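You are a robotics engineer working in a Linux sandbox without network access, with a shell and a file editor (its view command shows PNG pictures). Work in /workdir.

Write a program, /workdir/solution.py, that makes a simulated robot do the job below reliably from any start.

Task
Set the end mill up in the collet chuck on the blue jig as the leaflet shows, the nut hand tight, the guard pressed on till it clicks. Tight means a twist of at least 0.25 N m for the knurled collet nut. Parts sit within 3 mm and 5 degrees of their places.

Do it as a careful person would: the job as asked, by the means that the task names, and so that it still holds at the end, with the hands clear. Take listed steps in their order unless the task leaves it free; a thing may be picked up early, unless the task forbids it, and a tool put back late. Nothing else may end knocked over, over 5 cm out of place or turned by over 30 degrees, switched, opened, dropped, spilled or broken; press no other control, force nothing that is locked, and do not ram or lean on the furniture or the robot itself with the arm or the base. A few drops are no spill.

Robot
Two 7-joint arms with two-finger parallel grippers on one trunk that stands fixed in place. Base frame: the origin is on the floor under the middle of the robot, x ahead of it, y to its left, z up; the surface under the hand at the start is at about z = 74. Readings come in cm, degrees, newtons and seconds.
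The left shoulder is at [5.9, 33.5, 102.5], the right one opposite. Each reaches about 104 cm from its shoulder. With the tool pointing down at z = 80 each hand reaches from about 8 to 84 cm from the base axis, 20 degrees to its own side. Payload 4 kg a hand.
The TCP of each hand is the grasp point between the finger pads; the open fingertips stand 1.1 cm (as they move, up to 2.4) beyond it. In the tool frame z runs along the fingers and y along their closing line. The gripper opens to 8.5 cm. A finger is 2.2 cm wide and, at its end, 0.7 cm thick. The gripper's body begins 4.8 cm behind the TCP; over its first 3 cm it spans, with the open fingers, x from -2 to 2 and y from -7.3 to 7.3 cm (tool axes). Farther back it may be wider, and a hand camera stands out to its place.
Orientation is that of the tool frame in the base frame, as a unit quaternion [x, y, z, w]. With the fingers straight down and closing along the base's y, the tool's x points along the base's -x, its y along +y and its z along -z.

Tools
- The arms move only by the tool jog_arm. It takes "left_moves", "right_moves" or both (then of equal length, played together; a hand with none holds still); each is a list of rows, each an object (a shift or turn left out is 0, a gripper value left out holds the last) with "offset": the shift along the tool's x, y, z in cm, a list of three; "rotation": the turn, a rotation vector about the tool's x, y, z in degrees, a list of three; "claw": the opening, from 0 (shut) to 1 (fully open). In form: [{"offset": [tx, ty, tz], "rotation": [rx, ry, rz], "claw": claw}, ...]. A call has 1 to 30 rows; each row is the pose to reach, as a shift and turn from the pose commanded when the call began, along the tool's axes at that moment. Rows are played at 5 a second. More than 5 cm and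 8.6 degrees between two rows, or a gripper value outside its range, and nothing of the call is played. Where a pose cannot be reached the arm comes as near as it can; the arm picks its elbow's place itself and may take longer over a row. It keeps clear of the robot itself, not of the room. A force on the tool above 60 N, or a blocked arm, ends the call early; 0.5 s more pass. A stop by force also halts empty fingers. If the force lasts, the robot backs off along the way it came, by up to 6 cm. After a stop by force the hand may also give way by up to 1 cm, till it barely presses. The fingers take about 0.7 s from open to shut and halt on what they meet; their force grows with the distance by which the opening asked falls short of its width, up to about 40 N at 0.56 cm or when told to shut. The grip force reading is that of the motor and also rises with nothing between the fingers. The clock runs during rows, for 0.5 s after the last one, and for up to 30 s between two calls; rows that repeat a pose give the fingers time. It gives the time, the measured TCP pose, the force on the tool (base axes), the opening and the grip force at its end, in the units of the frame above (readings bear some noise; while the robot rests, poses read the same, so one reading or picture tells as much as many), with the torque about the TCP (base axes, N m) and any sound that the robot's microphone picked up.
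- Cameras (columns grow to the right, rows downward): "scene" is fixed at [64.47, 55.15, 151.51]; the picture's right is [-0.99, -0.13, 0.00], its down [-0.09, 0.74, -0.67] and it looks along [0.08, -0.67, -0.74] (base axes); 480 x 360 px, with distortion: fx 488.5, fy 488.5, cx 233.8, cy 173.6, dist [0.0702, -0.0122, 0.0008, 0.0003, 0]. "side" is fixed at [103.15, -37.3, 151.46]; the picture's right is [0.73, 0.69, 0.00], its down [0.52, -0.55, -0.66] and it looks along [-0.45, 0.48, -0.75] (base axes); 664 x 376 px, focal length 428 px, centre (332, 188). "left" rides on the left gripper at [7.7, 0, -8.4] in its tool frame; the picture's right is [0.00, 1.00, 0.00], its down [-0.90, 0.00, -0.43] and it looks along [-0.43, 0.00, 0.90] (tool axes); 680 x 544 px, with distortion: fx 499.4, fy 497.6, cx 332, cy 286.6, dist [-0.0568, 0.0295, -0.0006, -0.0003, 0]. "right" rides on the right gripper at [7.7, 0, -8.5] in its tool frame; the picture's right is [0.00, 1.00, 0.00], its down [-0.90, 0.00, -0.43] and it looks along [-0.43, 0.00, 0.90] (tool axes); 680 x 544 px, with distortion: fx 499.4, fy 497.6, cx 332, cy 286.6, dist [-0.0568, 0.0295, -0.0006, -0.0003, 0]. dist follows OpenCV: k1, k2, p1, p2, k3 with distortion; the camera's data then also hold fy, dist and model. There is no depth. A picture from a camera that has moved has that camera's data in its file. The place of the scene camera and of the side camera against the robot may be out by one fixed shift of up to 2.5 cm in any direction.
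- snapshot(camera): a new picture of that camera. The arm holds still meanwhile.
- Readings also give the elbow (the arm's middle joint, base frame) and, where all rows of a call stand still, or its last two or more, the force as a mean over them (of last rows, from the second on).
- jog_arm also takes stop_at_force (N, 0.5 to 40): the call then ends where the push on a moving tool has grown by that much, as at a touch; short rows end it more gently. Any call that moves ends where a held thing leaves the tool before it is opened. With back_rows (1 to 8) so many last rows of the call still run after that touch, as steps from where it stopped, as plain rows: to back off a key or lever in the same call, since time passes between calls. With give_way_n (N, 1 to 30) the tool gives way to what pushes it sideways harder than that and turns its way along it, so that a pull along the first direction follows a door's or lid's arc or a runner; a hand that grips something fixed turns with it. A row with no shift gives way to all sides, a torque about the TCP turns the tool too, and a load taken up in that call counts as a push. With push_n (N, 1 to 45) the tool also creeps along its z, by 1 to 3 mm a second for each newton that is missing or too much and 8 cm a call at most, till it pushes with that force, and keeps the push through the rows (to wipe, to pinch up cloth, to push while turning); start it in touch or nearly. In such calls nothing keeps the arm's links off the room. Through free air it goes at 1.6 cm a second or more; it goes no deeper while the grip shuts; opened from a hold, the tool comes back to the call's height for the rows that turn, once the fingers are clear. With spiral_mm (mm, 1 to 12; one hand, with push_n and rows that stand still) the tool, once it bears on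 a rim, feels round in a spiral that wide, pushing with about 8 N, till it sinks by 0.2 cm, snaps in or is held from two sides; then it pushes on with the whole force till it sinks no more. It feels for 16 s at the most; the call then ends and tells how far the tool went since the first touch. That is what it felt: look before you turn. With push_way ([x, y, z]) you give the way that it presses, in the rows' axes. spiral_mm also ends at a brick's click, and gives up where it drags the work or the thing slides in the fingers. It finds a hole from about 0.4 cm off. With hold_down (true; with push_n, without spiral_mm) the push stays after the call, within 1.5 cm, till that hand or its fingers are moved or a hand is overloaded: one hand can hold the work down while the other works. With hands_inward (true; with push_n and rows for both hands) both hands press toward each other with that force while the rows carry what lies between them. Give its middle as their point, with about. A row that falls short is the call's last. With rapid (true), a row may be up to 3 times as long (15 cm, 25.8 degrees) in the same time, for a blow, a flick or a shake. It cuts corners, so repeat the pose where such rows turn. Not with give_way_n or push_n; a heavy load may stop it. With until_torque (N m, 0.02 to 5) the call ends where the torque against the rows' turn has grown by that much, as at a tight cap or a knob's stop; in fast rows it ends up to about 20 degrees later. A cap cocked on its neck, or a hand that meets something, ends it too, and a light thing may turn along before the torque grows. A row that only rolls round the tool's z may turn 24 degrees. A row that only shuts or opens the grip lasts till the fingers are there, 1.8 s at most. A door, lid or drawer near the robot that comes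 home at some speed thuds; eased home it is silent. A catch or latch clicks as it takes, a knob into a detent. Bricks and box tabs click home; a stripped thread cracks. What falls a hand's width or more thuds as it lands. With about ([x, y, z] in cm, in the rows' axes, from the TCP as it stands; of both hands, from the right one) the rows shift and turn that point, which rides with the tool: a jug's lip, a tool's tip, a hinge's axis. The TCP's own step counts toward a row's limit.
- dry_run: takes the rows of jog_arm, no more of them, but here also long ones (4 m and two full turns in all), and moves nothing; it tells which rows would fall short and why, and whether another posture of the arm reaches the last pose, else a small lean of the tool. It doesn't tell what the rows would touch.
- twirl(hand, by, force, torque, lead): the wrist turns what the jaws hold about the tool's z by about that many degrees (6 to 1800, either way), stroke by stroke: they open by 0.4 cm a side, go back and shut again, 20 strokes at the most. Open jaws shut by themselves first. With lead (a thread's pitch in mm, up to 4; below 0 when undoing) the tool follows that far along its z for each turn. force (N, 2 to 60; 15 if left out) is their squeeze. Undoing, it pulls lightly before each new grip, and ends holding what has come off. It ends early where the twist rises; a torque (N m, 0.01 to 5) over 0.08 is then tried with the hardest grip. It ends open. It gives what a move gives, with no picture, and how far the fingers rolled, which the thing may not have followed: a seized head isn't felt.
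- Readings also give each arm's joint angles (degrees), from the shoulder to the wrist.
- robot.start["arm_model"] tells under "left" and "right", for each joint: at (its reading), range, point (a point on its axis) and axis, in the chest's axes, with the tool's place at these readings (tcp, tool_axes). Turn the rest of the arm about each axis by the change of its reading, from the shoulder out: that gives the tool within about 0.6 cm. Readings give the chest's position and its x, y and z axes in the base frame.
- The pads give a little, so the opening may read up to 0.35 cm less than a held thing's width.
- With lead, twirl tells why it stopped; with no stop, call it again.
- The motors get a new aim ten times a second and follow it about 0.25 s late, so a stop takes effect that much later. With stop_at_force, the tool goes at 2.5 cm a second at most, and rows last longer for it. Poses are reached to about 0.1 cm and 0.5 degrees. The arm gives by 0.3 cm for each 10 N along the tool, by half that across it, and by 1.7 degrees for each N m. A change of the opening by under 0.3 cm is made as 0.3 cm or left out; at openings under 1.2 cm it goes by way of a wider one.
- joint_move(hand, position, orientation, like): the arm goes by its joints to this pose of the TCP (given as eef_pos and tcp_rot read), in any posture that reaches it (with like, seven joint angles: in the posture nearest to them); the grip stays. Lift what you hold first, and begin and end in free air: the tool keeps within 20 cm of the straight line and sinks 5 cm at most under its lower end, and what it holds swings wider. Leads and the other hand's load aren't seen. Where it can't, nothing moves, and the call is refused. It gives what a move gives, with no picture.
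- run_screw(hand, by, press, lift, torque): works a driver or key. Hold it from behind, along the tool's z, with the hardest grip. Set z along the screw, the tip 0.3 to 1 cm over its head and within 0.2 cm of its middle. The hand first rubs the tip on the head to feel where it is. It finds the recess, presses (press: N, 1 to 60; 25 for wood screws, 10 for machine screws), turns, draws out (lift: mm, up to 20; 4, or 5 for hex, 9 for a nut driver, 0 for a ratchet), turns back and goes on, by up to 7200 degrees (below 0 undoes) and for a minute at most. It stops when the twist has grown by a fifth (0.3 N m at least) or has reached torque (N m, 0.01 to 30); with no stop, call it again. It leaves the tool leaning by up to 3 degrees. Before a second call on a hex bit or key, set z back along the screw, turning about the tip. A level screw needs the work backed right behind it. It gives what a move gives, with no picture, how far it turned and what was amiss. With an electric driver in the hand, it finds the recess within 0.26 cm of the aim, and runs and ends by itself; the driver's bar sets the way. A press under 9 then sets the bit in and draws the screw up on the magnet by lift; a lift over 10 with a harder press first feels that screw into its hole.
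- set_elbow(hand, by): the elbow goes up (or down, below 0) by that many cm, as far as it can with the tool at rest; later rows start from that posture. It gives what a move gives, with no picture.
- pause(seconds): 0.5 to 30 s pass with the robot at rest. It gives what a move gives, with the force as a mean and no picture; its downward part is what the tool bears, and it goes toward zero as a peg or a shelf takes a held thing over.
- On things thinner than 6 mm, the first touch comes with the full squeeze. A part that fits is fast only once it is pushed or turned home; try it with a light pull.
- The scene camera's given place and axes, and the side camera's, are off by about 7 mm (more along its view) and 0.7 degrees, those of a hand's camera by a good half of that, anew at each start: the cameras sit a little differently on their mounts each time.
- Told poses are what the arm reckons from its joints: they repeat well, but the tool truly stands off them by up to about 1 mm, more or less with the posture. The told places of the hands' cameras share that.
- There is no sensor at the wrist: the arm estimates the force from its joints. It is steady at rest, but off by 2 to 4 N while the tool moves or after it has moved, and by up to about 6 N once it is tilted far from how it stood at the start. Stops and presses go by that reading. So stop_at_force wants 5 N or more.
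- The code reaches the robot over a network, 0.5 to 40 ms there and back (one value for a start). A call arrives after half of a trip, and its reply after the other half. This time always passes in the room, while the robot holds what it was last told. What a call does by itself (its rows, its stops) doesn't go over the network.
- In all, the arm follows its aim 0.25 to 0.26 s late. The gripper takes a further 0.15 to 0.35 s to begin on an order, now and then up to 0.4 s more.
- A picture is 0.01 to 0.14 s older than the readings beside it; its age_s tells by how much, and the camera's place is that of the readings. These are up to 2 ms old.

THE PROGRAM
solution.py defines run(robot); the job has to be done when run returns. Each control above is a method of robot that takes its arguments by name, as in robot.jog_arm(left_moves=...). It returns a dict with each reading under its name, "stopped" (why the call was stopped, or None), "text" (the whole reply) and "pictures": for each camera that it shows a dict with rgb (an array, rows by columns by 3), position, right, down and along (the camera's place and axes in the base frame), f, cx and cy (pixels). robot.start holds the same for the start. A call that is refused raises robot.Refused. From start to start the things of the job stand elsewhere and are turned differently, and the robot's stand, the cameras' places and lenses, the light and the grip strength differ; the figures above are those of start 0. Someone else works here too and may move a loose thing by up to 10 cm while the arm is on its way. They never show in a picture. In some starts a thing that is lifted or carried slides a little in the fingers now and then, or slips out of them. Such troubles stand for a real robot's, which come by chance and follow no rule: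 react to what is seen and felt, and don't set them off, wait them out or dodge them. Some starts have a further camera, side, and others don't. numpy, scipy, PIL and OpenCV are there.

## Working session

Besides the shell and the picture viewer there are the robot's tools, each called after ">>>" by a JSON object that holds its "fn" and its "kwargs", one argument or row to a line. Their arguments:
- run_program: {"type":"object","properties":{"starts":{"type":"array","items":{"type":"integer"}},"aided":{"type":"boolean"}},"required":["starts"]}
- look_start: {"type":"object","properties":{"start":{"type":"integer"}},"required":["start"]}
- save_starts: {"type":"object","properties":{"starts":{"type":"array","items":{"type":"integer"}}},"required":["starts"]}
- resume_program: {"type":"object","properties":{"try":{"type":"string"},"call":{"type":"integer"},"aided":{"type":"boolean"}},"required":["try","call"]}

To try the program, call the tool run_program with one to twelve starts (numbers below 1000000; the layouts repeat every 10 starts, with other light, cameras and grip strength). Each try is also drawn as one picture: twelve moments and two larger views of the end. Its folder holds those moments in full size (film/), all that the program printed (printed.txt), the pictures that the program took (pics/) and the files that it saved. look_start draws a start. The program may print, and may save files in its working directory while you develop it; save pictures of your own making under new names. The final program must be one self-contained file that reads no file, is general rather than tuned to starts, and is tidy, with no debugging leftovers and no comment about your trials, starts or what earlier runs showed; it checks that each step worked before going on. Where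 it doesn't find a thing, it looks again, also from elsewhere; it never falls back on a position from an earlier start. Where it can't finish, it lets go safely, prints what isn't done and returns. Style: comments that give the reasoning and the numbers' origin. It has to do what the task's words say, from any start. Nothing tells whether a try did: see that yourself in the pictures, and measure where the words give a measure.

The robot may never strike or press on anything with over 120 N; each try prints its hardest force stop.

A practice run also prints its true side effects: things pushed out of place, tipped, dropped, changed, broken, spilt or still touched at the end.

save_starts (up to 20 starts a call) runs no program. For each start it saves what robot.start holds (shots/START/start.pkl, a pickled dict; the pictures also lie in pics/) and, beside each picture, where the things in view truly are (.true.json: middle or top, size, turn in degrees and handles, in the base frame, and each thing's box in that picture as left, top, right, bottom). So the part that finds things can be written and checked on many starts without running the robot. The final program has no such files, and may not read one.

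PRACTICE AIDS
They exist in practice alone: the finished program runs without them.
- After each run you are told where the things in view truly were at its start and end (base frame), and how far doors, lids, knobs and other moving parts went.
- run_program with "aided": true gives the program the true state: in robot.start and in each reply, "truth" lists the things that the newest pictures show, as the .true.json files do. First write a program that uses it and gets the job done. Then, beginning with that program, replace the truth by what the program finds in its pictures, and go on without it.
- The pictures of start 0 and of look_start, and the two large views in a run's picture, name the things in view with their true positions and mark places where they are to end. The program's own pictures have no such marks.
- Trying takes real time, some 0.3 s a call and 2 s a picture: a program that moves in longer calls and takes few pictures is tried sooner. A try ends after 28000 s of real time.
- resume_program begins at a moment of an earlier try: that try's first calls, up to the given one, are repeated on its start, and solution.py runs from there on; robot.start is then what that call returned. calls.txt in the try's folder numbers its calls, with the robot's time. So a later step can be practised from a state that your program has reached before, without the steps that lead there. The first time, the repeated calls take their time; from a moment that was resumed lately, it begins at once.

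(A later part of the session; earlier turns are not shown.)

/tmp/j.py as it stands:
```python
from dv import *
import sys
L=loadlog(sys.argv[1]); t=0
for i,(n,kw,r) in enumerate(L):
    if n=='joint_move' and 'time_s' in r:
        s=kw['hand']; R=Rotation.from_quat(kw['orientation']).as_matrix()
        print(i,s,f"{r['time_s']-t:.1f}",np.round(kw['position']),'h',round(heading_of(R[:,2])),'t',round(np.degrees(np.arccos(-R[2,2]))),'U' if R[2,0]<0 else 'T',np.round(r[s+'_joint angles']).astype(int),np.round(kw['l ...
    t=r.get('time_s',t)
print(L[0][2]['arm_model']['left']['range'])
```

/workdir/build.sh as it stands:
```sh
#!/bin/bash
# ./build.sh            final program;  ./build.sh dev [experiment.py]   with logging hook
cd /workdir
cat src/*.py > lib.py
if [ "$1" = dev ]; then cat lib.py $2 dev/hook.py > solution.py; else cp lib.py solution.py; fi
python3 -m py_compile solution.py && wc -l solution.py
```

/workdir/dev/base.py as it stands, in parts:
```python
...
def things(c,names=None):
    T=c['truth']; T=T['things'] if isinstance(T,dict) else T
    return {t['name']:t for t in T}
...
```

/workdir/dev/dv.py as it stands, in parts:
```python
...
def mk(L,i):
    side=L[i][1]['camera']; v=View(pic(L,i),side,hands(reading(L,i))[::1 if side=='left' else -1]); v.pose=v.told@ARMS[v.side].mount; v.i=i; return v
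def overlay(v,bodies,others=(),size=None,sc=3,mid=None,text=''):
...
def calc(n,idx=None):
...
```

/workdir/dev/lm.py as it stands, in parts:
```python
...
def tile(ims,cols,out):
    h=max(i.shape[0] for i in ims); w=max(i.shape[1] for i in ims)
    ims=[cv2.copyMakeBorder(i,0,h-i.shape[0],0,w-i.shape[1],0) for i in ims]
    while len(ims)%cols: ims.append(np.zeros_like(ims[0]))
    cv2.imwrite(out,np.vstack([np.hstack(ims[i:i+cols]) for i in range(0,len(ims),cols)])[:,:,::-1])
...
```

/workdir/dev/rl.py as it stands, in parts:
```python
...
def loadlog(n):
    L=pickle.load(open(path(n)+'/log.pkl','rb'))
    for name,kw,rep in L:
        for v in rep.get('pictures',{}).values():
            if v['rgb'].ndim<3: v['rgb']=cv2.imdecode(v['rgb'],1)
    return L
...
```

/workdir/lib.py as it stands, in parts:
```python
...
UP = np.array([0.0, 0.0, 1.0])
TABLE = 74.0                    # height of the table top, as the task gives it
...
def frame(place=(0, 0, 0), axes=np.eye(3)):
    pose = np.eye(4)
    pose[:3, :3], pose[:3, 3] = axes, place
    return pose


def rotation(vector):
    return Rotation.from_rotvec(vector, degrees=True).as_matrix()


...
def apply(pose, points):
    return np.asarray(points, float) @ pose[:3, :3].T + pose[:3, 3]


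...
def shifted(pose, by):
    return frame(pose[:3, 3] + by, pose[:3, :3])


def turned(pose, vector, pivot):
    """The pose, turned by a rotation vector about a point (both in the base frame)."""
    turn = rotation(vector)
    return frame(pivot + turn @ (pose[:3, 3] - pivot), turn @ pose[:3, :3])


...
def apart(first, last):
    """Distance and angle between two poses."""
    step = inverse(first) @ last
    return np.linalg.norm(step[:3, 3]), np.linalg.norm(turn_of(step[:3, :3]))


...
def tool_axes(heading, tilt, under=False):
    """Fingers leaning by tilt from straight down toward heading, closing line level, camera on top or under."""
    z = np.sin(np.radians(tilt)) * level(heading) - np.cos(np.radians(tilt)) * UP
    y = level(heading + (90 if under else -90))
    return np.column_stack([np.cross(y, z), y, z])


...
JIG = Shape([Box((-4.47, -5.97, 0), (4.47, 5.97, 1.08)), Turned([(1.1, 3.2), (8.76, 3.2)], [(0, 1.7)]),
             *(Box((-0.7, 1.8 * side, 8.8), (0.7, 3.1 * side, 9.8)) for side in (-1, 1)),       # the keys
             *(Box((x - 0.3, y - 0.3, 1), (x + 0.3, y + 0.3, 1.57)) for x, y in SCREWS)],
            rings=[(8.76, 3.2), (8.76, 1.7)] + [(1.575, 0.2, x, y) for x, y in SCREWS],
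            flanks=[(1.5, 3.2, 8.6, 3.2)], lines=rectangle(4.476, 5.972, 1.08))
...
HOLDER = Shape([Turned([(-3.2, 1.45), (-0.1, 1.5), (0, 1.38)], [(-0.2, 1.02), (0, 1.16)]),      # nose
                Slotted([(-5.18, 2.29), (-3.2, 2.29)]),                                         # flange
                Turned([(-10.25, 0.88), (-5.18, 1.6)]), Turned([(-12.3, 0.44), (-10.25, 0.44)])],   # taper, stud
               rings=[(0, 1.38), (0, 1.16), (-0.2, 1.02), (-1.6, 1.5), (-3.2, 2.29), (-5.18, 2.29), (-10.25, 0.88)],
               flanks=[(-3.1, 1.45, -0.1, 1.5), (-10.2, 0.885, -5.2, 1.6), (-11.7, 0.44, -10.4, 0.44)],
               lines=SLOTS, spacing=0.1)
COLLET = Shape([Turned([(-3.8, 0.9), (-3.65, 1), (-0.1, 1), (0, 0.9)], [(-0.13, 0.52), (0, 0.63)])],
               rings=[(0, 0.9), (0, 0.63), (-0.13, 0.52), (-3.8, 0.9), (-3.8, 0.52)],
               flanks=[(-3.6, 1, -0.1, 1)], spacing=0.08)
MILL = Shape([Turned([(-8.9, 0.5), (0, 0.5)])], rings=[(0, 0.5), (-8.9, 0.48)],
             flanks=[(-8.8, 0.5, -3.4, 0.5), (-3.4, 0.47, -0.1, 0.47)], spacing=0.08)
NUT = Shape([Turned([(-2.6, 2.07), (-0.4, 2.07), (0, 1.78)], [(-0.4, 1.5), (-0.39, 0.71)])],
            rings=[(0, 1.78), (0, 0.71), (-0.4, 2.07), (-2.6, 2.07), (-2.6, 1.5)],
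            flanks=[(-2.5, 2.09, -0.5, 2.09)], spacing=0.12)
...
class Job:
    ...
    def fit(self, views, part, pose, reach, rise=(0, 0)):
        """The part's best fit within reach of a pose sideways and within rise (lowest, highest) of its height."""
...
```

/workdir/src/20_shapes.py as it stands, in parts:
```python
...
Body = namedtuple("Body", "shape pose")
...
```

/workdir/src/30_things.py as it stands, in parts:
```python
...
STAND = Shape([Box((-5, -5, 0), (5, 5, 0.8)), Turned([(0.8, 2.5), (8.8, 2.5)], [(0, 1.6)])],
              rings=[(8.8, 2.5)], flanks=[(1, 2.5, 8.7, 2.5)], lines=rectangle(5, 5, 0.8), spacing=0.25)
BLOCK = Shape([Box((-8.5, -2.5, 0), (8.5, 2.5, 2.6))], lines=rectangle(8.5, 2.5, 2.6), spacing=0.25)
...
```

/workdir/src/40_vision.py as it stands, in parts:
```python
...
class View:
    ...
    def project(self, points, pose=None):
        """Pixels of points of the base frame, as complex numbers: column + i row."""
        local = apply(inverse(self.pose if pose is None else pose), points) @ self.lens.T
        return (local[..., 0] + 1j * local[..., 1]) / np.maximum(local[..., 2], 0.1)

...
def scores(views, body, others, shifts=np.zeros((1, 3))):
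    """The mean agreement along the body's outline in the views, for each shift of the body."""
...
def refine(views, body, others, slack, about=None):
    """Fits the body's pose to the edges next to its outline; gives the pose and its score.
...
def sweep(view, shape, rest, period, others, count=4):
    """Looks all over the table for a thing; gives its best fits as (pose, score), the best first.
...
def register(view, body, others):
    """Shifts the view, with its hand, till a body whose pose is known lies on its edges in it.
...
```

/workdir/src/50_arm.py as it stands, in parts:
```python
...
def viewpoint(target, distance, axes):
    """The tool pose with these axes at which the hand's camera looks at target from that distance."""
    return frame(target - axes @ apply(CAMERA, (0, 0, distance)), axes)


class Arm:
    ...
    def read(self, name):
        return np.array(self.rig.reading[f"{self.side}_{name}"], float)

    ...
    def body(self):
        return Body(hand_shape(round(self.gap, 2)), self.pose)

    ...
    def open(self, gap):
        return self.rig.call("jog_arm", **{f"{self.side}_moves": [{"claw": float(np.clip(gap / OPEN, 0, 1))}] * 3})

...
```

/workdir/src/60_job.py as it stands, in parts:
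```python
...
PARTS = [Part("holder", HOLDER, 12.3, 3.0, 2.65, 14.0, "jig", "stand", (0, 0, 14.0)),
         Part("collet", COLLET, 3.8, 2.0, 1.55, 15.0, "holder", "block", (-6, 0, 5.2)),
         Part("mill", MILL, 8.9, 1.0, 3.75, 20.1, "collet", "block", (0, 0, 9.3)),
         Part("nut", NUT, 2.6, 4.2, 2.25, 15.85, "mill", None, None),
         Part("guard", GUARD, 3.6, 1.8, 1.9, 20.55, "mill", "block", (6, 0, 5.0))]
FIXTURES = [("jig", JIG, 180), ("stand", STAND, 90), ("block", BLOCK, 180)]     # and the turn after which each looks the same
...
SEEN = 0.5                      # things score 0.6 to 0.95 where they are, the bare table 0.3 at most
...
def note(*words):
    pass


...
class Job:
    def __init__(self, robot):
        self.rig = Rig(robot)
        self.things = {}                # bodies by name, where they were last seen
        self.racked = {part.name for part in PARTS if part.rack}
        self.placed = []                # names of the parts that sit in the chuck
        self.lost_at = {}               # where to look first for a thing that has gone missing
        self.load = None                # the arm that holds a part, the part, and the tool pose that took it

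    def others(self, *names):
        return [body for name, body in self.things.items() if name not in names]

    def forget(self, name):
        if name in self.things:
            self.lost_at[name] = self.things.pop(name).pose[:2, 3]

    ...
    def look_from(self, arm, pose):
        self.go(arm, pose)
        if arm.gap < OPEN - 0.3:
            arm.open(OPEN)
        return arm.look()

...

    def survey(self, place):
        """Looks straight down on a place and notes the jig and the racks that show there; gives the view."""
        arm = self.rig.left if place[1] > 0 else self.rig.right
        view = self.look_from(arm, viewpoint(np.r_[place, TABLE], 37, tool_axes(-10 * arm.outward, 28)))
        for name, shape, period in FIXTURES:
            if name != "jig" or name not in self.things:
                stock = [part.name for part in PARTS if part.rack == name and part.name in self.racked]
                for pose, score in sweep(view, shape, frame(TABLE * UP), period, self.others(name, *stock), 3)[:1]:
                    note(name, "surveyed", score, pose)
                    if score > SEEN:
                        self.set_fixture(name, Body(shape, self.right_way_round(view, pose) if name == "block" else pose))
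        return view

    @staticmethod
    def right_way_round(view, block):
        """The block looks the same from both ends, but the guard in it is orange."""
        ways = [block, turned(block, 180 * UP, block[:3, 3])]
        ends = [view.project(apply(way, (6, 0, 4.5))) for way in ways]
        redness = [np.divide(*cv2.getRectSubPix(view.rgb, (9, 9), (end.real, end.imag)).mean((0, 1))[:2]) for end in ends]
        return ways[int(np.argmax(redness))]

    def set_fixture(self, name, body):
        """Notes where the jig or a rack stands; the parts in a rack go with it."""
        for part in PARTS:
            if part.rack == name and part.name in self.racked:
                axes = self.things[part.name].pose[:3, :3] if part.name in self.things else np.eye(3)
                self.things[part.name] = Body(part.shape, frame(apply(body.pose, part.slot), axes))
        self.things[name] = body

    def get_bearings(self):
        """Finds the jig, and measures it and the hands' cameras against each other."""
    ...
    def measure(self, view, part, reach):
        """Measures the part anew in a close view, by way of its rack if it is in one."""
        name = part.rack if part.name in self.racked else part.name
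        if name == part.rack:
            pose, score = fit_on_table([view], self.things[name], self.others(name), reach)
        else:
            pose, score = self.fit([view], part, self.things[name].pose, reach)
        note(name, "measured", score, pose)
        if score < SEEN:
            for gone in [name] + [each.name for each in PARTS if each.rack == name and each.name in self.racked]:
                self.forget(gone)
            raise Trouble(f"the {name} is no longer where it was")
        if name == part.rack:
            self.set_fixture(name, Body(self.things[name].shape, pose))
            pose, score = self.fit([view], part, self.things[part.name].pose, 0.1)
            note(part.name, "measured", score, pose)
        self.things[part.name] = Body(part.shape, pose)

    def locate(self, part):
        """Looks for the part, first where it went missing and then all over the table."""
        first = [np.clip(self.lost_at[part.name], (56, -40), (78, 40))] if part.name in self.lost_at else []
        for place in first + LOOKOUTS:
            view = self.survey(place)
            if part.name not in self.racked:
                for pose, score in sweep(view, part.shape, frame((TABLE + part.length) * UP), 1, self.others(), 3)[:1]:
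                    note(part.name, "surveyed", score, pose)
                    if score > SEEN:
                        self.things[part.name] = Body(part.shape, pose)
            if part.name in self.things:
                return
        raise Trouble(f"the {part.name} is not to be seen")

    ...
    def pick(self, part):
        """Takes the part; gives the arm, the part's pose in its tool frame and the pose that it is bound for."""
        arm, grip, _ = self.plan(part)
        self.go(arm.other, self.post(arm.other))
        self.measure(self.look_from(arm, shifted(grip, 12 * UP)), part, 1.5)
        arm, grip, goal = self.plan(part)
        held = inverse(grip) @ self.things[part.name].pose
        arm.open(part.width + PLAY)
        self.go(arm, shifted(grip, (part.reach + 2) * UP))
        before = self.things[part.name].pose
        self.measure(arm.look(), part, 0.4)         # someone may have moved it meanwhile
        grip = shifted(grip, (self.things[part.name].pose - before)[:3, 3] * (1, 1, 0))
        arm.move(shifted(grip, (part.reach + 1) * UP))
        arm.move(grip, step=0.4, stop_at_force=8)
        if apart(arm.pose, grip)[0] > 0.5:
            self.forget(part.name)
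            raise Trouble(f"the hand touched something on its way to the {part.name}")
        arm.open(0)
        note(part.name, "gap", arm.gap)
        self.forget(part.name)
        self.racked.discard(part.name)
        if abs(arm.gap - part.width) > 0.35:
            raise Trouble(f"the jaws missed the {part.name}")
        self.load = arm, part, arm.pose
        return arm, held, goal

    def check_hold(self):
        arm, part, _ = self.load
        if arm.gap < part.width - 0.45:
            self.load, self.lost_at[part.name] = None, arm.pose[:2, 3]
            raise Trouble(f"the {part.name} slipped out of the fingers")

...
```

```bash
cd /workdir && python3 - <<'E'
p='/workdir/src/30_things.py'; s=open(p).read()
s=s.replace("rings=[(8.8, 2.5)], flanks=[(1, 2.5, 8.7, 2.5)]","flanks=[(1, 2.5, 8.7, 2.5)]")
open(p,'w').write(s)
p='/workdir/src/60_job.py'; s=open(p).read()
old=s[s.index("    def survey(self, place):"):s.index("    def set_fixture(")]
new='''    def survey(self, place):
        """Looks straight down on a place of the table; gives the view."""
        arm = self.rig.left if place[1] > 0 else self.rig.right
        view = self.look_from(arm, viewpoint(np.r_[place, TABLE], 37, tool_axes(-10 * arm.outward, 28)))
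        self.take_stock(view)
        return view

    def take_stock(self, view):
        """Notes the racks that show in a view, and the jig if it is not known yet."""
        for name, shape, period in FIXTURES["jig" in self.things:]:
            for pose, score in sweep(view, shape, frame(TABLE * UP), period, self.others(name, *self.stock(name)), 3)[:1]:
                note(name, "surveyed", score, pose)
                # Nobody moves a rack by over 10 cm; what looks like it farther off is something else.
                if score > SEEN + 0.1 and (name not in self.things or apart(pose, self.things[name].pose)[0] < 13):
                    self.set_fixture(name, Body(shape, self.right_way_round(view, pose) if name == "block" else pose))

    def right_way_round(self, view, block):
        """The block looks the same from both ends: it lies as it last did or, when first seen, with the orange guard at its end."""
        ways = [block, turned(block, 180 * UP, block[:3, 3])]
        if "block" in self.last_seen:
            return min(ways, key=lambda way: apart(way, self.last_seen["block"])[1])
        ends = [view.project(apply(way, (6, 0, 4.5))) for way in ways]
        redness = [np.divide(*cv2.getRectSubPix(view.rgb, (9, 9), (end.real, end.imag)).mean((0, 1))[:2]) for end in ends]
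        return ways[int(np.argmax(redness))]

    def stock(self, rack):
        return [part.name for part in PARTS if part.rack == rack and part.name in self.racked]

'''
s=s.replace(old,new)
s=s.replace("        self.things[name] = body\n\n    def get_bearings","        self.things[name], self.last_seen[name] = body, body.pose\n\n    def get_bearings")
s=s.replace("self.lost_at = {}               # where to look first for a thing that has gone missing","self.last_seen = {}             # poses by name: where to look first for what has gone missing")
s=s.replace("self.lost_at[name] = self.things.pop(name).pose[:2, 3]","self.last_seen[name] = self.things.pop(name).pose")
s=s.replace("self.load, self.lost_at[part.name] = None, arm.pose[:2, 3]","self.load, self.last_seen[part.name] = None, arm.pose")
s=s.replace("[np.clip(self.lost_at[part.name], (56, -40), (78, 40))] if part.name in self.lost_at else []","[np.clip(self.last_seen[part.name][:2, 3], (56, -40), (78, 40))] if part.name in self.last_seen else []")
s=s.replace("for gone in [name] + [each.name for each in PARTS if each.rack == name and each.name in self.racked]:","for gone in [name] + self.stock(name):")
s=s.replace("        self.measure(self.look_from(arm, shifted(grip, 12 * UP)), part, 1.5)\n","        view = self.look_from(arm, shifted(grip, 12 * UP))\n        self.take_stock(view)\n        self.measure(view, part, 1.5)\n")
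open(p,'w').write(s)
E
./build.sh dev
```

```text
1241 solution.py
```

>>> {"fn": "run_program", "kwargs": {
  "starts": [10],
  "aided": true
}}

```text
start 10: the program ran to its end; ended at 477 s after 209 calls; force stops 0; side effects: none; picture: runs/018_start10/film.png
truly, at the start (base frame, cm): taper holder middle [74.9, 21.2, 81.8], turned -26.0 degrees; collet middle [68.7, -11.5, 77.3], turned -83.0 degrees; long end mill middle [69.5, -17.4, 78.8], turned -83.0 degrees; knurled collet nut middle [59.6, -6.4, 75.3], turned -118.0 degrees; tip guard middle [70.2, -23.4, 77.2], turned -83.0 degrees; collet block middle [69.5, -17.4, 75.3], turned -83.0 degrees
truly, at the end (base frame, cm): taper holder middle [73.0, 2.0, 81.8], turned -88.0 degrees; collet middle [73.0, 2.1, 87.1], turned -60.0 degrees; long end mill middle [73.0, 2.1, 89.6], turned -131.0 degrees; knurled collet nut middle [73.0, 2.0, 88.1], turned -65.0 degrees; tip guard middle [70.1, -23.4, 77.2], turned -83.0 degrees; holder stand middle [74.8, 21.3, 78.4], turned -61.0 degrees; collet block middle [69.4, -17.5, 75.3], turned -83.0 degrees; leaflet middle [100.8, -0.4, 87.3], turned -101.0 degrees
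1.0 0 [74.0, 82.8]
[129 216s] block surveyed 0.40 @[ 68.56 -10.85  73.96] yaw 97.0 axis [ 0. -0.]   T [69.4, -17.5, 75.3] -83.0 0 [74.0, 76.6]
[129 216s] nut measured 0.91 @[59.66 -6.61 76.68] yaw -5.6 axis [ 0.2 -0.1]   T [59.6, -6.4, 75.3] -118.0 0 [74.0, 76.6]
[129 219s] plan 9.05 right -25.61 @[59.2  -6.39 76.96] yaw -25.6 axis [ 0.38 -0.18 -0.91] then 49.91
[133 225s] nut measured 0.89 @[59.68 -6.61 76.81] yaw -5.6 axis [ 0.5 -0.3]   T [59.6, -6.4, 75.3] -118.0 0 [74.0, 76.6]
[136 229s] nut gap 4.20   T [59.6, -6.4, 75.3] -118.0 0 [74.0, 76.6]
[141 244s] nut held 0.80 @[73.03  1.76 98.59] yaw 69.7 axis [-0.1  0.2] [73.04  1.75 95.99] expected [73.02  1.75 96.08]   T [73.0, 2.0, 97.2] -43.0 0 [95.9, 98.5]
[144 253s] nut lowered @[72.99  1.81 89.96] yaw 69.7 axis [-0.1 -0.1] to go [-0.01 -0.06  0.28] [-0.4 -2.5  3.4]   T [73.0, 2.0, 88.5] -43.0 0 [87.2, 89.8]
[151 262s] nut inspected 0.77 @[72.99  1.86 89.88] yaw -0.1 axis [-0.5 -0.4] [-0.01 -0.    0.1 ]   T [73.0, 2.0, 88.5] -43.0 0 [87.2, 89.8]
[159 280s] stroke 0 False -15.03 -0.01 -0.06 -0.14 4.20 [-1.4 -0.5 -1.1]
[162 289s] stroke 1 False -15.05 -0.05 -0.07 -0.24 4.20 [-0.7  0.8 -0.6]
[165 300s] stroke 2 False -14.51 -0.18 -0.12 -0.13 4.20 [-1.7  0.5 -1.2]
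[168 309s] stroke 3 False -14.83 -0.18 -0.01 -0.19 4.20 [ 0.   0.  -0.9]
[171 324s] stroke 4 False -14.76 -0.33 -0.04 -0.05 4.20 [-1.6 -0.3 -2.7]
[174 334s] stroke 5 False -14.55 -0.17 0.03 0.08 4.16 [-1.5 -1.9 -1.7]
[177 344s] stroke 6 False -14.88 0.00 0.02 -0.04 4.16 [ 0.  -1.3 -0.2]
[180 355s] stroke 7 False -14.94 -0.21 -0.10 -0.14 4.16 [-1.4  0.8 -3.7]
[183 366s] stroke 8 False -14.34 0.00 -0.22 -0.24 4.16 [-0.5  0.3 -0.6]
[186 377s] stroke 9 False -15.12 -0.17 -0.03 -0.10 4.16 [-1.8  1.2 -1.5]
[189 390s] stroke 10 False -15.20 -0.13 0.05 -0.02 4.07 [ 0.2 -1.9 -0.7]
[192 401s] stroke 11 False -14.61 -0.08 -0.20 -0.13 4.05 [-0.4  0.1 -0.1]
   >> 194 ['stopped in row 6 (right hand): the torque grew by the amount asked']
[195 413s] stroke 12 True 43.25 -0.19 -0.10 0.00 4.05 [-0.4 -1.3  0.7]
   >> 197 ['stopped in row 3 (right hand): the torque grew by the amount asked']
[198 419s] stroke 13 True 69.60 -0.17 -0.53 -0.13 4.05 [-0.3  0.  -0.5]
[205 428s] nut inspected 0.78 @[73.01  1.88 89.41] yaw -0.1 axis [-0.4 -0.1] [0.01 0.02 0.08]   T [73.0, 2.0, 88.1] -65.0 0 [86.8, 89.4]
[209 430s] mill inspected 0.35 @[73.03  1.95 94.06] yaw -0.1 axis [-0.4  0.2] [ 0.01 -0.    0.04]   T [73.0, 2.1, 89.6] -131.0 0 [85.2, 94.1]
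the mill is not in the chuck
```

```bash
cd /workdir && head -75 runs/018*/printed.txt | cut -c1-260; ./py /tmp/j.py 18
```

```text
[3 7s] jig surveyed 0.75 @[73.18  1.74 74.07] yaw -1.3 axis [0. 0.]
[3 7s] stand surveyed 0.73 @[75.31 21.24 74.1 ] yaw 29.2 axis [ 0. -0.]   T [74.9, 21.2, 78.4] -61.0 0 [74.0, 82.8]
[3 8s] block surveyed 0.34 @[51.7  11.67 74.  ] yaw 89.8 axis [0. 0.]   T [69.5, -17.4, 75.3] -83.0 0 [74.0, 76.6]
[6 13s] stand surveyed 0.32 @[ 72.12 -21.61  74.  ] yaw 6.5 axis [0. 0.]   T [74.9, 21.2, 78.4] -61.0 0 [74.0, 82.8]
[6 14s] block surveyed 0.91 @[ 69.12 -17.93  73.77] yaw 96.4 axis [ 0. -0.]   T [69.5, -17.4, 75.3] -83.0 0 [74.0, 76.6]
[36 55s] calibrated [0.79 0.77 0.84 0.8  0.85 0.82 0.86 0.85] @[73.    1.88 73.93] yaw -0.1 axis [0. 0.] [ 0.13 -0.07  0.48 -0.36 -0.21 -0.05] [-0.3   0.07 -0.42  0.72 -0.06 -0.38]
[36 57s] plan 4.54 left 40.00 @[74.87 20.88 88.11] yaw 40.0 axis [ 0.32  0.27 -0.91] then -50.09
[39 63s] stand surveyed 0.85 @[74.96 21.18 73.98] yaw 29.2 axis [-0. -0.]   T [74.9, 21.2, 78.4] -61.0 0 [74.0, 82.8]
[39 64s] block surveyed 0.50 @[95.36 13.54 74.  ] yaw 78.6 axis [-0. -0.]   T [69.5, -17.4, 75.3] -83.0 0 [74.0, 76.6]
[39 64s] stand measured 0.85 @[74.95 21.17 73.98] yaw 29.2 axis [-0. -0.]   T [74.9, 21.2, 78.4] -61.0 0 [74.0, 82.8]
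[39 64s] holder measured 0.66 @[74.91 21.14 88.  ] yaw -25.7 axis [-0.3 -0.4]   T [74.9, 21.2, 81.8] -26.0 0 [75.7, 88.0]
[39 65s] plan 4.52 left 14.91 @[74.36 21.   88.01] yaw 14.1 axis [ 0.41  0.11 -0.9 ] then -50.09
[43 70s] stand measured 0.86 @[74.93 21.14 73.99] yaw 29.2 axis [-0. -0.]   T [74.9, 21.2, 78.4] -61.0 0 [74.0, 82.8]
[43 71s] holder measured 0.76 @[74.9  21.13 88.03] yaw -26.2 axis [-0.  -0.2]   T [74.9, 21.2, 81.8] -26.0 0 [75.7, 88.0]
[46 74s] holder gap 2.95   T [74.9, 21.2, 81.8] -26.0 0 [75.7, 88.0]
[51 84s] holder held 0.68 @[72.94  1.93 98.03] yaw -91.9 axis [-0.2 -0. ] [72.98  1.93 85.73] expected [72.88  1.9  85.72]   T [73.0, 1.9, 91.8] -93.0 0 [85.7, 98.0]
[55 93s] holder lowered @[73.    1.95 88.09] yaw -90.0 axis [-0.2  0.1] to go [0.   0.07 0.26] [-3.2  2.1  6.8]   T [73.0, 1.9, 81.9] -91.0 0 [75.7, 88.0]
[62 103s] holder inspected 0.65 @[73.    1.86 88.02] yaw -90.4 axis [-0.3 -0. ] [-0.   -0.02  0.09]   T [73.0, 1.9, 81.8] -91.0 0 [75.7, 88.0]
[62 105s] plan 9.26 left -70.00 @[ 68.25 -11.4   80.15] yaw -70.0 axis [ 0.14 -0.4  -0.91] then -50.09
[67 117s] block surveyed 0.93 @[ 69.34 -17.51  73.98] yaw 96.9 axis [ 0. -0.]   T [69.5, -17.4, 75.3] -83.0 0 [74.0, 76.6]
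[67 117s] block measured 0.93 @[ 69.34 -17.51  73.98] yaw -83.1 axis [-0.  0.]   T [69.5, -17.4, 75.3] -83.0 0 [74.0, 76.6]
[67 117s] collet measured 0.61 @[ 68.62 -11.52  79.17] yaw 0.0 axis [0. 0.]   T [68.7, -11.5, 77.3] -83.0 0 [75.4, 79.2]
[67 119s] plan 9.36 left -70.03 @[ 68.42 -10.95  80.35] yaw -70.0 axis [ 0.14 -0.4  -0.91] then -50.09
[72 124s] block measured 0.94 @[ 69.41 -17.46  73.96] yaw -83.1 axis [ 0. -0.]   T [69.5, -17.4, 75.3] -83.0 0 [74.0, 76.6]
[72 124s] collet measured 0.66 @[ 68.68 -11.47  79.15] yaw 0.0 axis [0.  0.1]   T [68.7, -11.5, 77.3] -83.0 0 [75.4, 79.2]
[75 127s] collet gap 1.96   T [68.7, -11.5, 77.3] -83.0 0 [75.4, 79.2]
[81 137s] collet held 0.63 @[73.    1.84 93.86] yaw 19.7 axis [-1.3  1.5] [73.09  1.74 90.06] expected [73.05  1.78 90.03]   T [73.0, 1.9, 91.9] -63.0 0 [90.0, 93.8]
[84 139s] collet held 0.58 @[72.92  1.84 93.87] yaw 19.9 axis [-0.5  0.8] [72.96  1.79 90.07] expected [72.96  1.81 90.03]   T [72.9, 1.9, 91.9] -63.0 2 [90.0, 93.8]
[86 143s] collet lowered @[73.07  1.86 89.57] yaw 20.3 axis [-0.3 -0. ] to go [ 0.07 -0.   -0.06] [0.9 0.4 1.6]   T [73.0, 2.0, 87.6] -62.0 3 [85.7, 89.6]
[93 151s] collet inspected 0.69 @[73.01  1.96 89.02] yaw -0.1 axis [ 1.4 -0.7] [0.01 0.09 0.1 ]   T [73.0, 2.0, 87.1] -65.0 0 [85.2, 89.0]
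[93 152s] plan 5.49 right 100.00 @[ 69.51 -18.06  82.26] yaw 100.0 axis [-0.07  0.42 -0.91] then 49.91
[98 163s] stand surveyed 0.05 @[ 82.66 -13.53  74.  ] yaw 78.3 axis [-0.  0.]   T [74.8, 21.3, 78.4] -61.0 0 [74.0, 82.8]
[98 163s] block surveyed 0.94 @[ 69.33 -17.51  73.88] yaw 97.0 axis [0. 0.]   T [69.4, -17.4, 75.3] -83.0 0 [74.0, 76.6]
[98 164s] block measured 0.94 @[ 69.33 -17.51  73.86] yaw -83.0 axis [-0.  0.]   T [69.4, -17.4, 75.3] -83.0 0 [74.0, 76.6]
[98 164s] mill measured 0.29 @[ 69.37 -17.55  83.16] yaw -0.0 axis [0. 0.]   T [69.4, -17.4, 78.8] -83.0 0 [74.4, 83.3]
[98 165s] plan 5.50 right 100.07 @[ 69.48 -18.16  82.16] yaw 100.0 axis [-0.07  0.42 -0.91] then 49.91
[102 168s] block measured 0.94 @[ 69.37 -17.54  73.9 ] yaw -83.0 axis [-0.  0.]   T [69.4, -17.4, 75.3] -83.0 0 [74.0, 76.6]
[102 168s] mill measured 0.48 @[ 69.35 -17.48  83.19] yaw -0.0 axis [-0.  0.]   T [69.4, -17.4, 78.8] -83.0 0 [74.4, 83.3]
[105 171s] mill gap 0.99   T [69.4, -17.4, 78.9] -83.0 0 [74.4, 83.3]
[109 177s] mill held 0.55 @[ 72.91   1.7  100.09] yaw -49.9 axis [-0.  -0.4] [72.92  1.75 91.19] expected [72.96  1.83 90.93]   T [72.9, 1.9, 95.5] -133.0 0 [91.1, 100.0]
[112 183s] mill lowered @[73.03  1.86 94.17] yaw -50.5 axis [-0.2 -0.2] to go [ 0.02 -0.1   0.24] [-1.3 -2.1  4.8]   T [73.0, 2.1, 89.6] -134.0 0 [85.2, 94.1]
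[119 193s] mill inspected 0.41 @[73.01  1.92 94.08] yaw -0.1 axis [-0.3 -0.1] [ 0.   -0.04  0.05]   T [73.0, 2.1, 89.6] -134.0 0 [85.2, 94.1]
[123 201s] stand surveyed 0.77 @[74.75 21.17 74.02] yaw 29.2 axis [-0. -0.]   T [74.8, 21.3, 78.4] -61.0 0 [74.0, 82.8]
[123 201s] block surveyed 0.32 @[51.81 12.06 74.  ] yaw 89.9 axis [0. 0.]   T [69.4, -17.5, 75.3] -83.0 0 [74.0, 76.6]
[123 202s] nut surveyed 0.71 @[59.56 -6.53 76.61] yaw -5.6 axis [0. 0.]   T [59.6, -6.4, 75.3] -118.0 0 [74.0, 76.6]
[123 205s] plan 9.06 right -25.60 @[59.1  -6.31 76.89] yaw -25.6 axis [ 0.38 -0.18 -0.91] then 49.91
[129 216s] stand surveyed 0.23 @[63.45  0.4  74.  ] yaw 0.0 axis [-0.  0.]   T [74.8, 21.3, 78.4] -61.0 0 [74.0, 82.8]
[129 216s] block surveyed 0.40 @[ 68.56 -10.85  73.96] yaw 97.0 axis [ 0. -0.]   T [69.4, -17.5, 75.3] -83.0 0 [74.0, 76.6]
[129 216s] nut measured 0.91 @[59.66 -6.61 76.68] yaw -5.6 axis [ 0.2 -0.1]   T [59.6, -6.4, 75.3] -118.0 0 [74.0, 76.6]
[129 219s] plan 9.05 right -25.61 @[59.2  -6.39 76.96] yaw -25.6 axis [ 0.38 -0.18 -0.91] then 49.91
[133 225s] nut measured 0.89 @[59.68 -6.61 76.81] yaw -5.6 axis [ 0.5 -0.3]   T [59.6, -6.4, 75.3] -118.0 0 [74.0, 76.6]
[136 229s] nut gap 4.20   T [59.6, -6.4, 75.3] -118.0 0 [74.0, 76.6]
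[141 244s] nut held 0.80 @[73.03  1.76 98.59] yaw 69.7 axis [-0.1  0.2] [73.04  1.75 95.99] expected [73.02  1.75 96.08]   T [73.0, 2.0, 97.2] -43.0 0 [95.9, 98.5]
[144 253s] nut lowered @[72.99  1.81 89.96] yaw 69.7 axis [-0.1 -0.1] to go [-0.01 -0.06  0.28] [-0.4 -2.5  3.4]   T [73.0, 2.0, 88.5] -43.0 0 [87.2, 89.8]
[151 262s] nut inspected 0.77 @[72.99  1.86 89.88] yaw -0.1 axis [-0.5 -0.4] [-0.01 -0.    0.1 ]   T [73.0, 2.0, 88.5] -43.0 0 [87.2, 89.8]
[159 280s] stroke 0 False -15.03 -0.01 -0.06 -0.14 4.20 [-1.4 -0.5 -1.1]
[162 289s] stroke 1 False -15.05 -0.05 -0.07 -0.24 4.20 [-0.7  0.8 -0.6]
[165 300s] stroke 2 False -14.51 -0.18 -0.12 -0.13 4.20 [-1.7  0.5 -1.2]
[168 309s] stroke 3 False -14.83 -0.18 -0.01 -0.19 4.20 [ 0.   0.  -0.9]
[171 324s] stroke 4 False -14.76 -0.33 -0.04 -0.05 4.20 [-1.6 -0.3 -2.7]
[174 334s] stroke 5 False -14.55 -0.17 0.03 0.08 4.16 [-1.5 -1.9 -1.7]
[177 344s] stroke 6 False -14.88 0.00 0.02 -0.04 4.16 [ 0.  -1.3 -0.2]
[180 355s] stroke 7 False -14.94 -0.21 -0.10 -0.14 4.16 [-1.4  0.8 -3.7]
[183 366s] stroke 8 False -14.34 0.00 -0.22 -0.24 4.16 [-0.5  0.3 -0.6]
[186 377s] stroke 9 False -15.12 -0.17 -0.03 -0.10 4.16 [-1.8  1.2 -1.5]
[189 390s] stroke 10 False -15.20 -0.13 0.05 -0.02 4.07 [ 0.2 -1.9 -0.7]
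[192 401s] stroke 11 False -14.61 -0.08 -0.20 -0.13 4.05 [-0.4  0.1 -0.1]
   >> 194 ['stopped in row 6 (right hand): the torque grew by the amount asked']
[195 413s] stroke 12 True 43.25 -0.19 -0.10 0.00 4.05 [-0.4 -1.3  0.7]
   >> 197 ['stopped in row 3 (right hand): the torque grew by the amount asked']
[198 419s] stroke 13 True 69.60 -0.17 -0.53 -0.13 4.05 [-0.3  0.  -0.5]
[205 428s] nut inspected 0.78 @[73.01  1.88 89.41] yaw -0.1 axis [-0.4 -0.1] [0.01 0.02 0.08]   T [73.0, 2.0, 88.1] -65.0 0 [86.8, 89.4]
[209 430s] mill inspected 0.35 @[73.03  1.95 94.06] yaw -0.1 axis [-0.4  0.2] [ 0.01 -0.    0.04]   T [73.0, 2.1, 89.6] -131.0 0 [85.2, 94.1]
the mill is not in the chuck
1 left 9.3 [ 63.  15. 101.] h -10 t 28 T [  7  24 -19  90  21  41 -25] [  6  24 -22  91  23  41 -28]
4 right 10.5 [ 63. -15. 106.] h 10 t 28 T [  0  24 -30  84  25  50 -27] [ -1  24 -32  84  26  50 -29]
7 left 2.6 [70.  3. 95.] h -30 t 25 T [  6  48 -38  67  34  50 -15] [  5  47 -40  67  36  51 -17]
10 right 2.5 [ 58. -27. 102.] h 10 t 25 T [-35  24 -56  98  31  45 -22] [-37  24 -60  99  33  46 -25]
12 left 4.9 [65.  2. 96.] h 0 t 45 T [ 18  40 -36  92  83  49 -98] [ 17  40 -39  93  84  51 -99]
16 left 4.2 [ 72.  10. 101.] h -85 t 25 U [   2   60  -38   27   10   89 -114] [   1   58  -39   29   10   87 -115]
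20 left 2.5 [71. 14. 98.] h -80 t 50 U [-17  53 -30  62 -30  62 -87] [-18  52 -31  64 -29  61 -88]
22 right 3.1 [70.  0. 95.] h 30 t 25 T [ 10  50 -36  62  35  52 -17] [ 10  49 -39  62  37  53 -18]
25 left 4.0 [ 58.  27. 102.] h -10 t 25 T [-35  24 -56  99  31  45 -22] [-37  23 -61 100  33  46 -25]
27 right 4.8 [65.  2. 96.] h 0 t 45 T [ 23  42 -34  87  81  51 -97] [ 22  42 -37  87  82  53 -97]
31 right 4.1 [ 72.  -6. 101.] h 85 t 25 U [   6   61  -36   24    9   89 -116] [   6   61  -38   22   10   90 -117]
35 right 2.3 [ 71. -11.  98.] h 80 t 50 U [-16  54 -36  62 -24  58 -92] [-17  54 -37  63 -23  58 -93]
38 left 3.2 [ 75.  21. 100.] h 40 t 25 T [  9  50 -30  47  46  79 -73] [  9  50 -31  47  47  80 -74]
41 left 1.9 [74. 21. 96.] h 15 t 25 T [ -1  46 -34  67  46  58 -55] [  0  45 -34  67  46  58 -55]
58 left 5.8 [ 65.   4. 108.] h -15 t 55 T [ -4  31 -55 100  93  39 -89] [ -6  31 -59 101  94  42 -89]
63 right 7.7 [ 58. -27. 102.] h 10 t 25 T [-34  24 -55  98  30  45 -22] [-37  24 -60  99  33  46 -25]
65 left 7.8 [ 68. -11.  98.] h -70 t 25 T [ 20  59 -39  34  20  71  32] [ 20  59 -39  34  20  72  31]
79 right 4.2 [ 71. -11.  98.] h 80 t 50 U [-16  54 -35  63 -24  58 -92] [-17  54 -37  64 -23  57 -93]
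89 left 6.2 [ 65.   4. 107.] h -15 t 55 T [ -4  31 -55 100  94  40 -90] [ -5  31 -58 101  94  42 -90]
94 left 7.2 [ 56.  22. 108.] h -15 t 20 T [-31  25 -64  86  30  64 -21] [-33  24 -68  88  30  64 -23]
95 left 3.9 [71. 14. 98.] h -80 t 50 U [-18  53 -30  63 -30  62 -87] [-18  52 -31  64 -29  61 -88]
96 right 9.8 [ 70. -18.  96.] h 100 t 25 T [ -9  60 -40  38   9  87  86] [ -9  59 -40  39   8  87  86]
115 right 6.5 [ 65.  -0. 106.] h 15 t 55 T [  4  34 -52  97  94  43 -91] [  2  34 -54  97  95  44 -91]
120 right 5.2 [ 58. -27. 102.] h 10 t 25 T [-36  25 -58  98  32  46 -23] [-37  24 -60  99  33  46 -25]
122 left 4.1 [ 63.  15. 100.] h -10 t 28 T [ -6  29 -40  91  39  43 -40] [ -5  28 -40  92  38  43 -40]
125 left 3.9 [ 71.  14. 107.] h -80 t 50 U [-18  50 -36  54 -23  70 -98] [-19  49 -38  55 -22  69 -99]
127 right 4.4 [59. -6. 95.] h -26 t 25 T [ 18  40 -36  80  51  66 -93] [ 17  40 -38  80  52  68 -94]
138 right 5.8 [ 73.   2. 103.] h 50 t 25 T [ 12  53 -37  39  22  70  16] [ 13  52 -35  38  20  71  17]
147 right 6.2 [ 65.  -0. 107.] h 15 t 55 T [  4  33 -52  96  94  43 -91] [  2  33 -55  97  94  44 -90]
153 right 5.2 [ 73.   2. 102.] h 30 t 28 T [ 13  49 -37  52  34  59 -13] [ 13  48 -38  51  33  60 -13]
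200 right 3.4 [ 56. -22. 108.] h 15 t 20 T [-28  22 -57  87  24  62 -17] [-30  22 -60  87  25  63 -19]
201 right 5.0 [ 65.  -0. 101.] h 15 t 55 T [   4   39  -51  101  106   44 -102] [   5   37  -51  101  105   44 -102]
[[-175.0, 175.0], [-126.0, 126.0], [-175.0, 175.0], [2.0, 145.0], [-175.0, 175.0], [-117.0, 117.0], [-175.0, 175.0]]
```

```bash
cd /workdir && cat > /tmp/m1.py <<'E'
from dv import *
L=loadlog(18); idx=[i for i in range(7,37) if L[i][0]=='snapshot']; print(idx)
L,jig=calc(18,idx); J=Body(JIG,jig); ims=[]
H=Body(HOLDER,frame((73,1.87,88.0),rotation([0,0,90]))); C=Body(COLLET,frame((73,1.9,89.0))); N=Body(NUT,frame((73,1.88,89.4)))
for idx,pose,O in (((108,109),frame((72.91,1.7,100.09)),[J,H,C]),((118,119),frame((73.01,1.92,94.08)),[J,H,C]),((208,209),frame((73.03,1.95,94.06)),[J,H,C,N])):
    V=[register(mk(L,i),J,O[1:]+[Body(MILL,pose)]) for i in idx]
    p,s=refine(V,Body(MILL,pose),O,[.1,.1,.1,1,1,1])
    for v in V:
        mid=v.project(apply(p,(0,0,-3)))
        ims.append(overlay(v,[Body(MILL,p)],O,size=200,sc=2.4,mid=mid,text=f'{scores([v],Body(MILL,p),O)[0]:.2f}'))
        ims.append(overlay(v,[Body(NUT,frame((0,0,0)))],O,size=200,sc=2.4,mid=mid))
tile(ims,4,'/tmp/a.png')
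E
./py /tmp/m1.py
```

```text
[9, 14, 18, 21, 24, 29, 33, 36]
jig [73.03  1.89 73.9 ] -0.1293813126322557 [0.8  0.76 0.85 0.8  0.86 0.83 0.88 0.86] [0.92 0.9  0.88 0.81 0.91 0.9  0.9  0.89]
left [ 0.15 -0.07  0.48] [-0.37 -0.29 -0.01]
right [-0.28  0.05 -0.42] [ 0.57 -0.13 -0.35]
```

View /tmp/a.png

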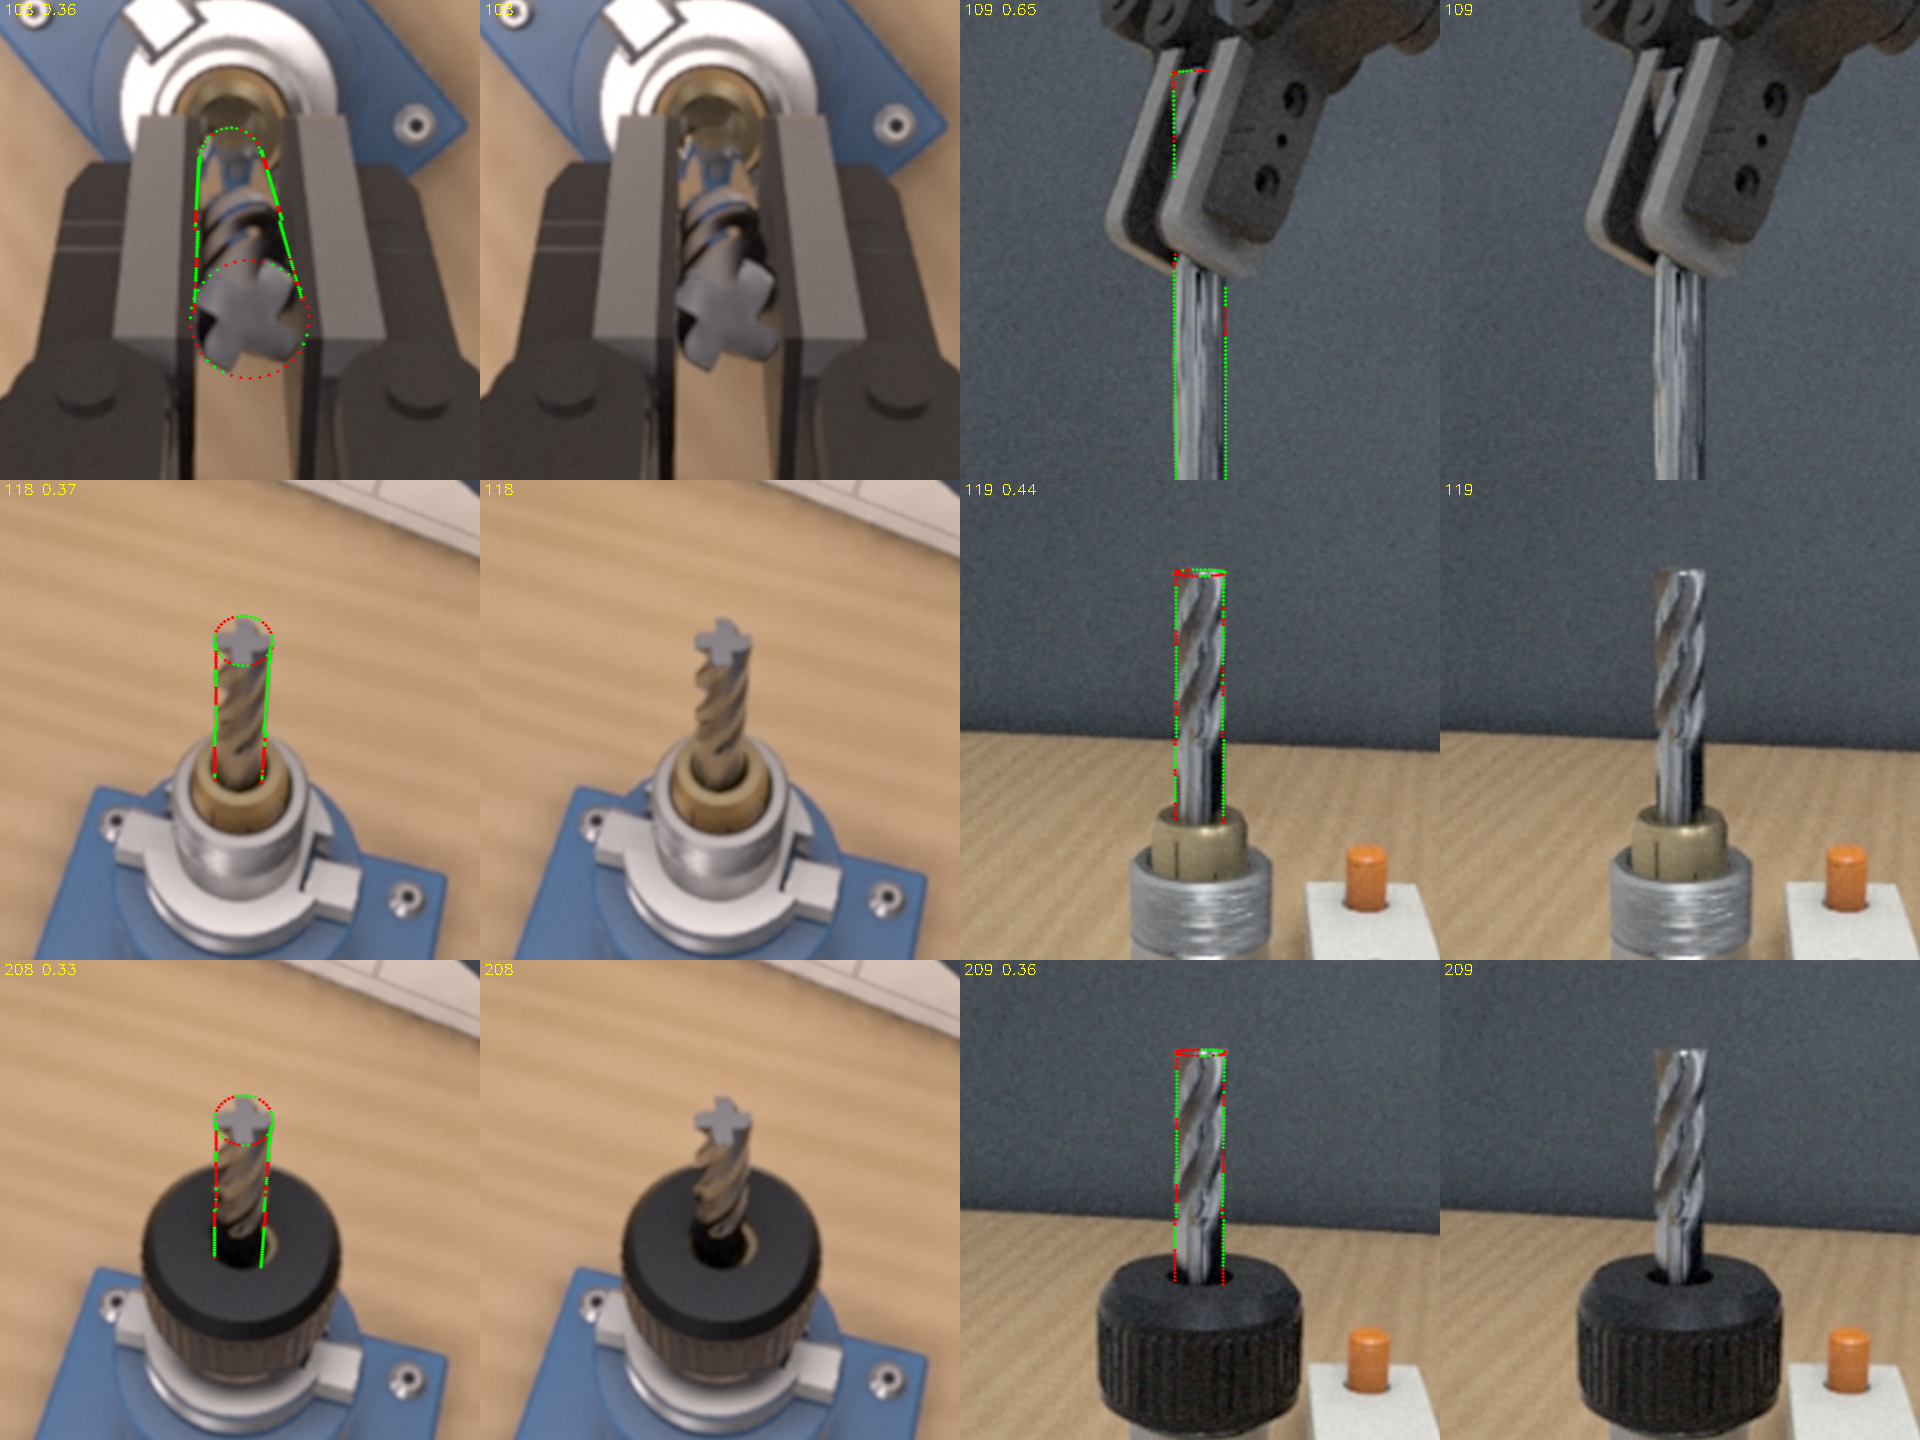

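```bash
cd /workdir && cat > /tmp/m2.py <<'E'
from dv import *
L,jig=calc(18); J=Body(JIG,jig)
H=Body(HOLDER,frame((73,1.87,88.0),rotation([0,0,90]))); C=Body(COLLET,frame((73,1.9,89.0))); M=Body(MILL,frame((73,1.92,94.08))); N=Body(NUT,frame((73,1.88,89.4)))
job=Job.__new__(Job)
for idx,things,part in (((14,36),dict(jig=J),0),((29,21),dict(jig=J),0),((61,62),dict(jig=J,holder=H),1),((61,62),dict(jig=J,holder=H),2),((92,93),dict(jig=J,holder=H,collet=C),2),((118,119),dict(jig=J,holder=H,collet=C,mill=M),3),((208,209),dict(jig=J,holder=H,collet=C,mill=M,nut=N),4),((150,151),dict(jig=J,holder=H,collet=C,mill=M,nut=N),4)):
    job.things=things; p=PARTS[part]; V=[mk(L,i) for i in idx]; t=time.time()
    pose,s=job.fit(V,p,frame((73,1.9,73.93+p.seat)),.3,(-.6,3))
    print(idx,p.name,round(s,2),pose[:3,3]-(73,1.9,73.93+p.seat),[round(scores([v],Body(p.shape,pose),job.others(p.name))[0],2) for v in V],round(time.time()-t,1))
E
./py /tmp/m2.py
```

```text
(14, 36) holder 0.11 [-0.5   0.31  0.37] [np.float64(0.0), np.float64(0.29)] 0.9
(29, 21) holder 0.07 [0.34 0.33 2.52] [np.float64(0.06), np.float64(0.09)] 0.9
(61, 62) collet 0.36 [-0.26  0.15  0.18] [np.float64(0.3), np.float64(0.41)] 0.1
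(61, 62) mill 0.09 [ 0.32 -0.27  2.97] [np.float64(0.02), np.float64(0.18)] 0.1
(92, 93) mill 0.14 [-0.32  0.28  1.61] [np.float64(0.05), np.float64(0.24)] 0.1
(118, 119) nut 0.12 [-0.18  0.16 -0.46] [np.float64(0.17), np.float64(0.05)] 0.1
(208, 209) guard 0.17 [-0.43  0.37 -0.03] [np.float64(0.19), np.float64(0.13)] 0.1
(150, 151) guard 0.12 [0.36 0.48 0.37] [np.float64(0.13), np.float64(0.1)] 0.1
```

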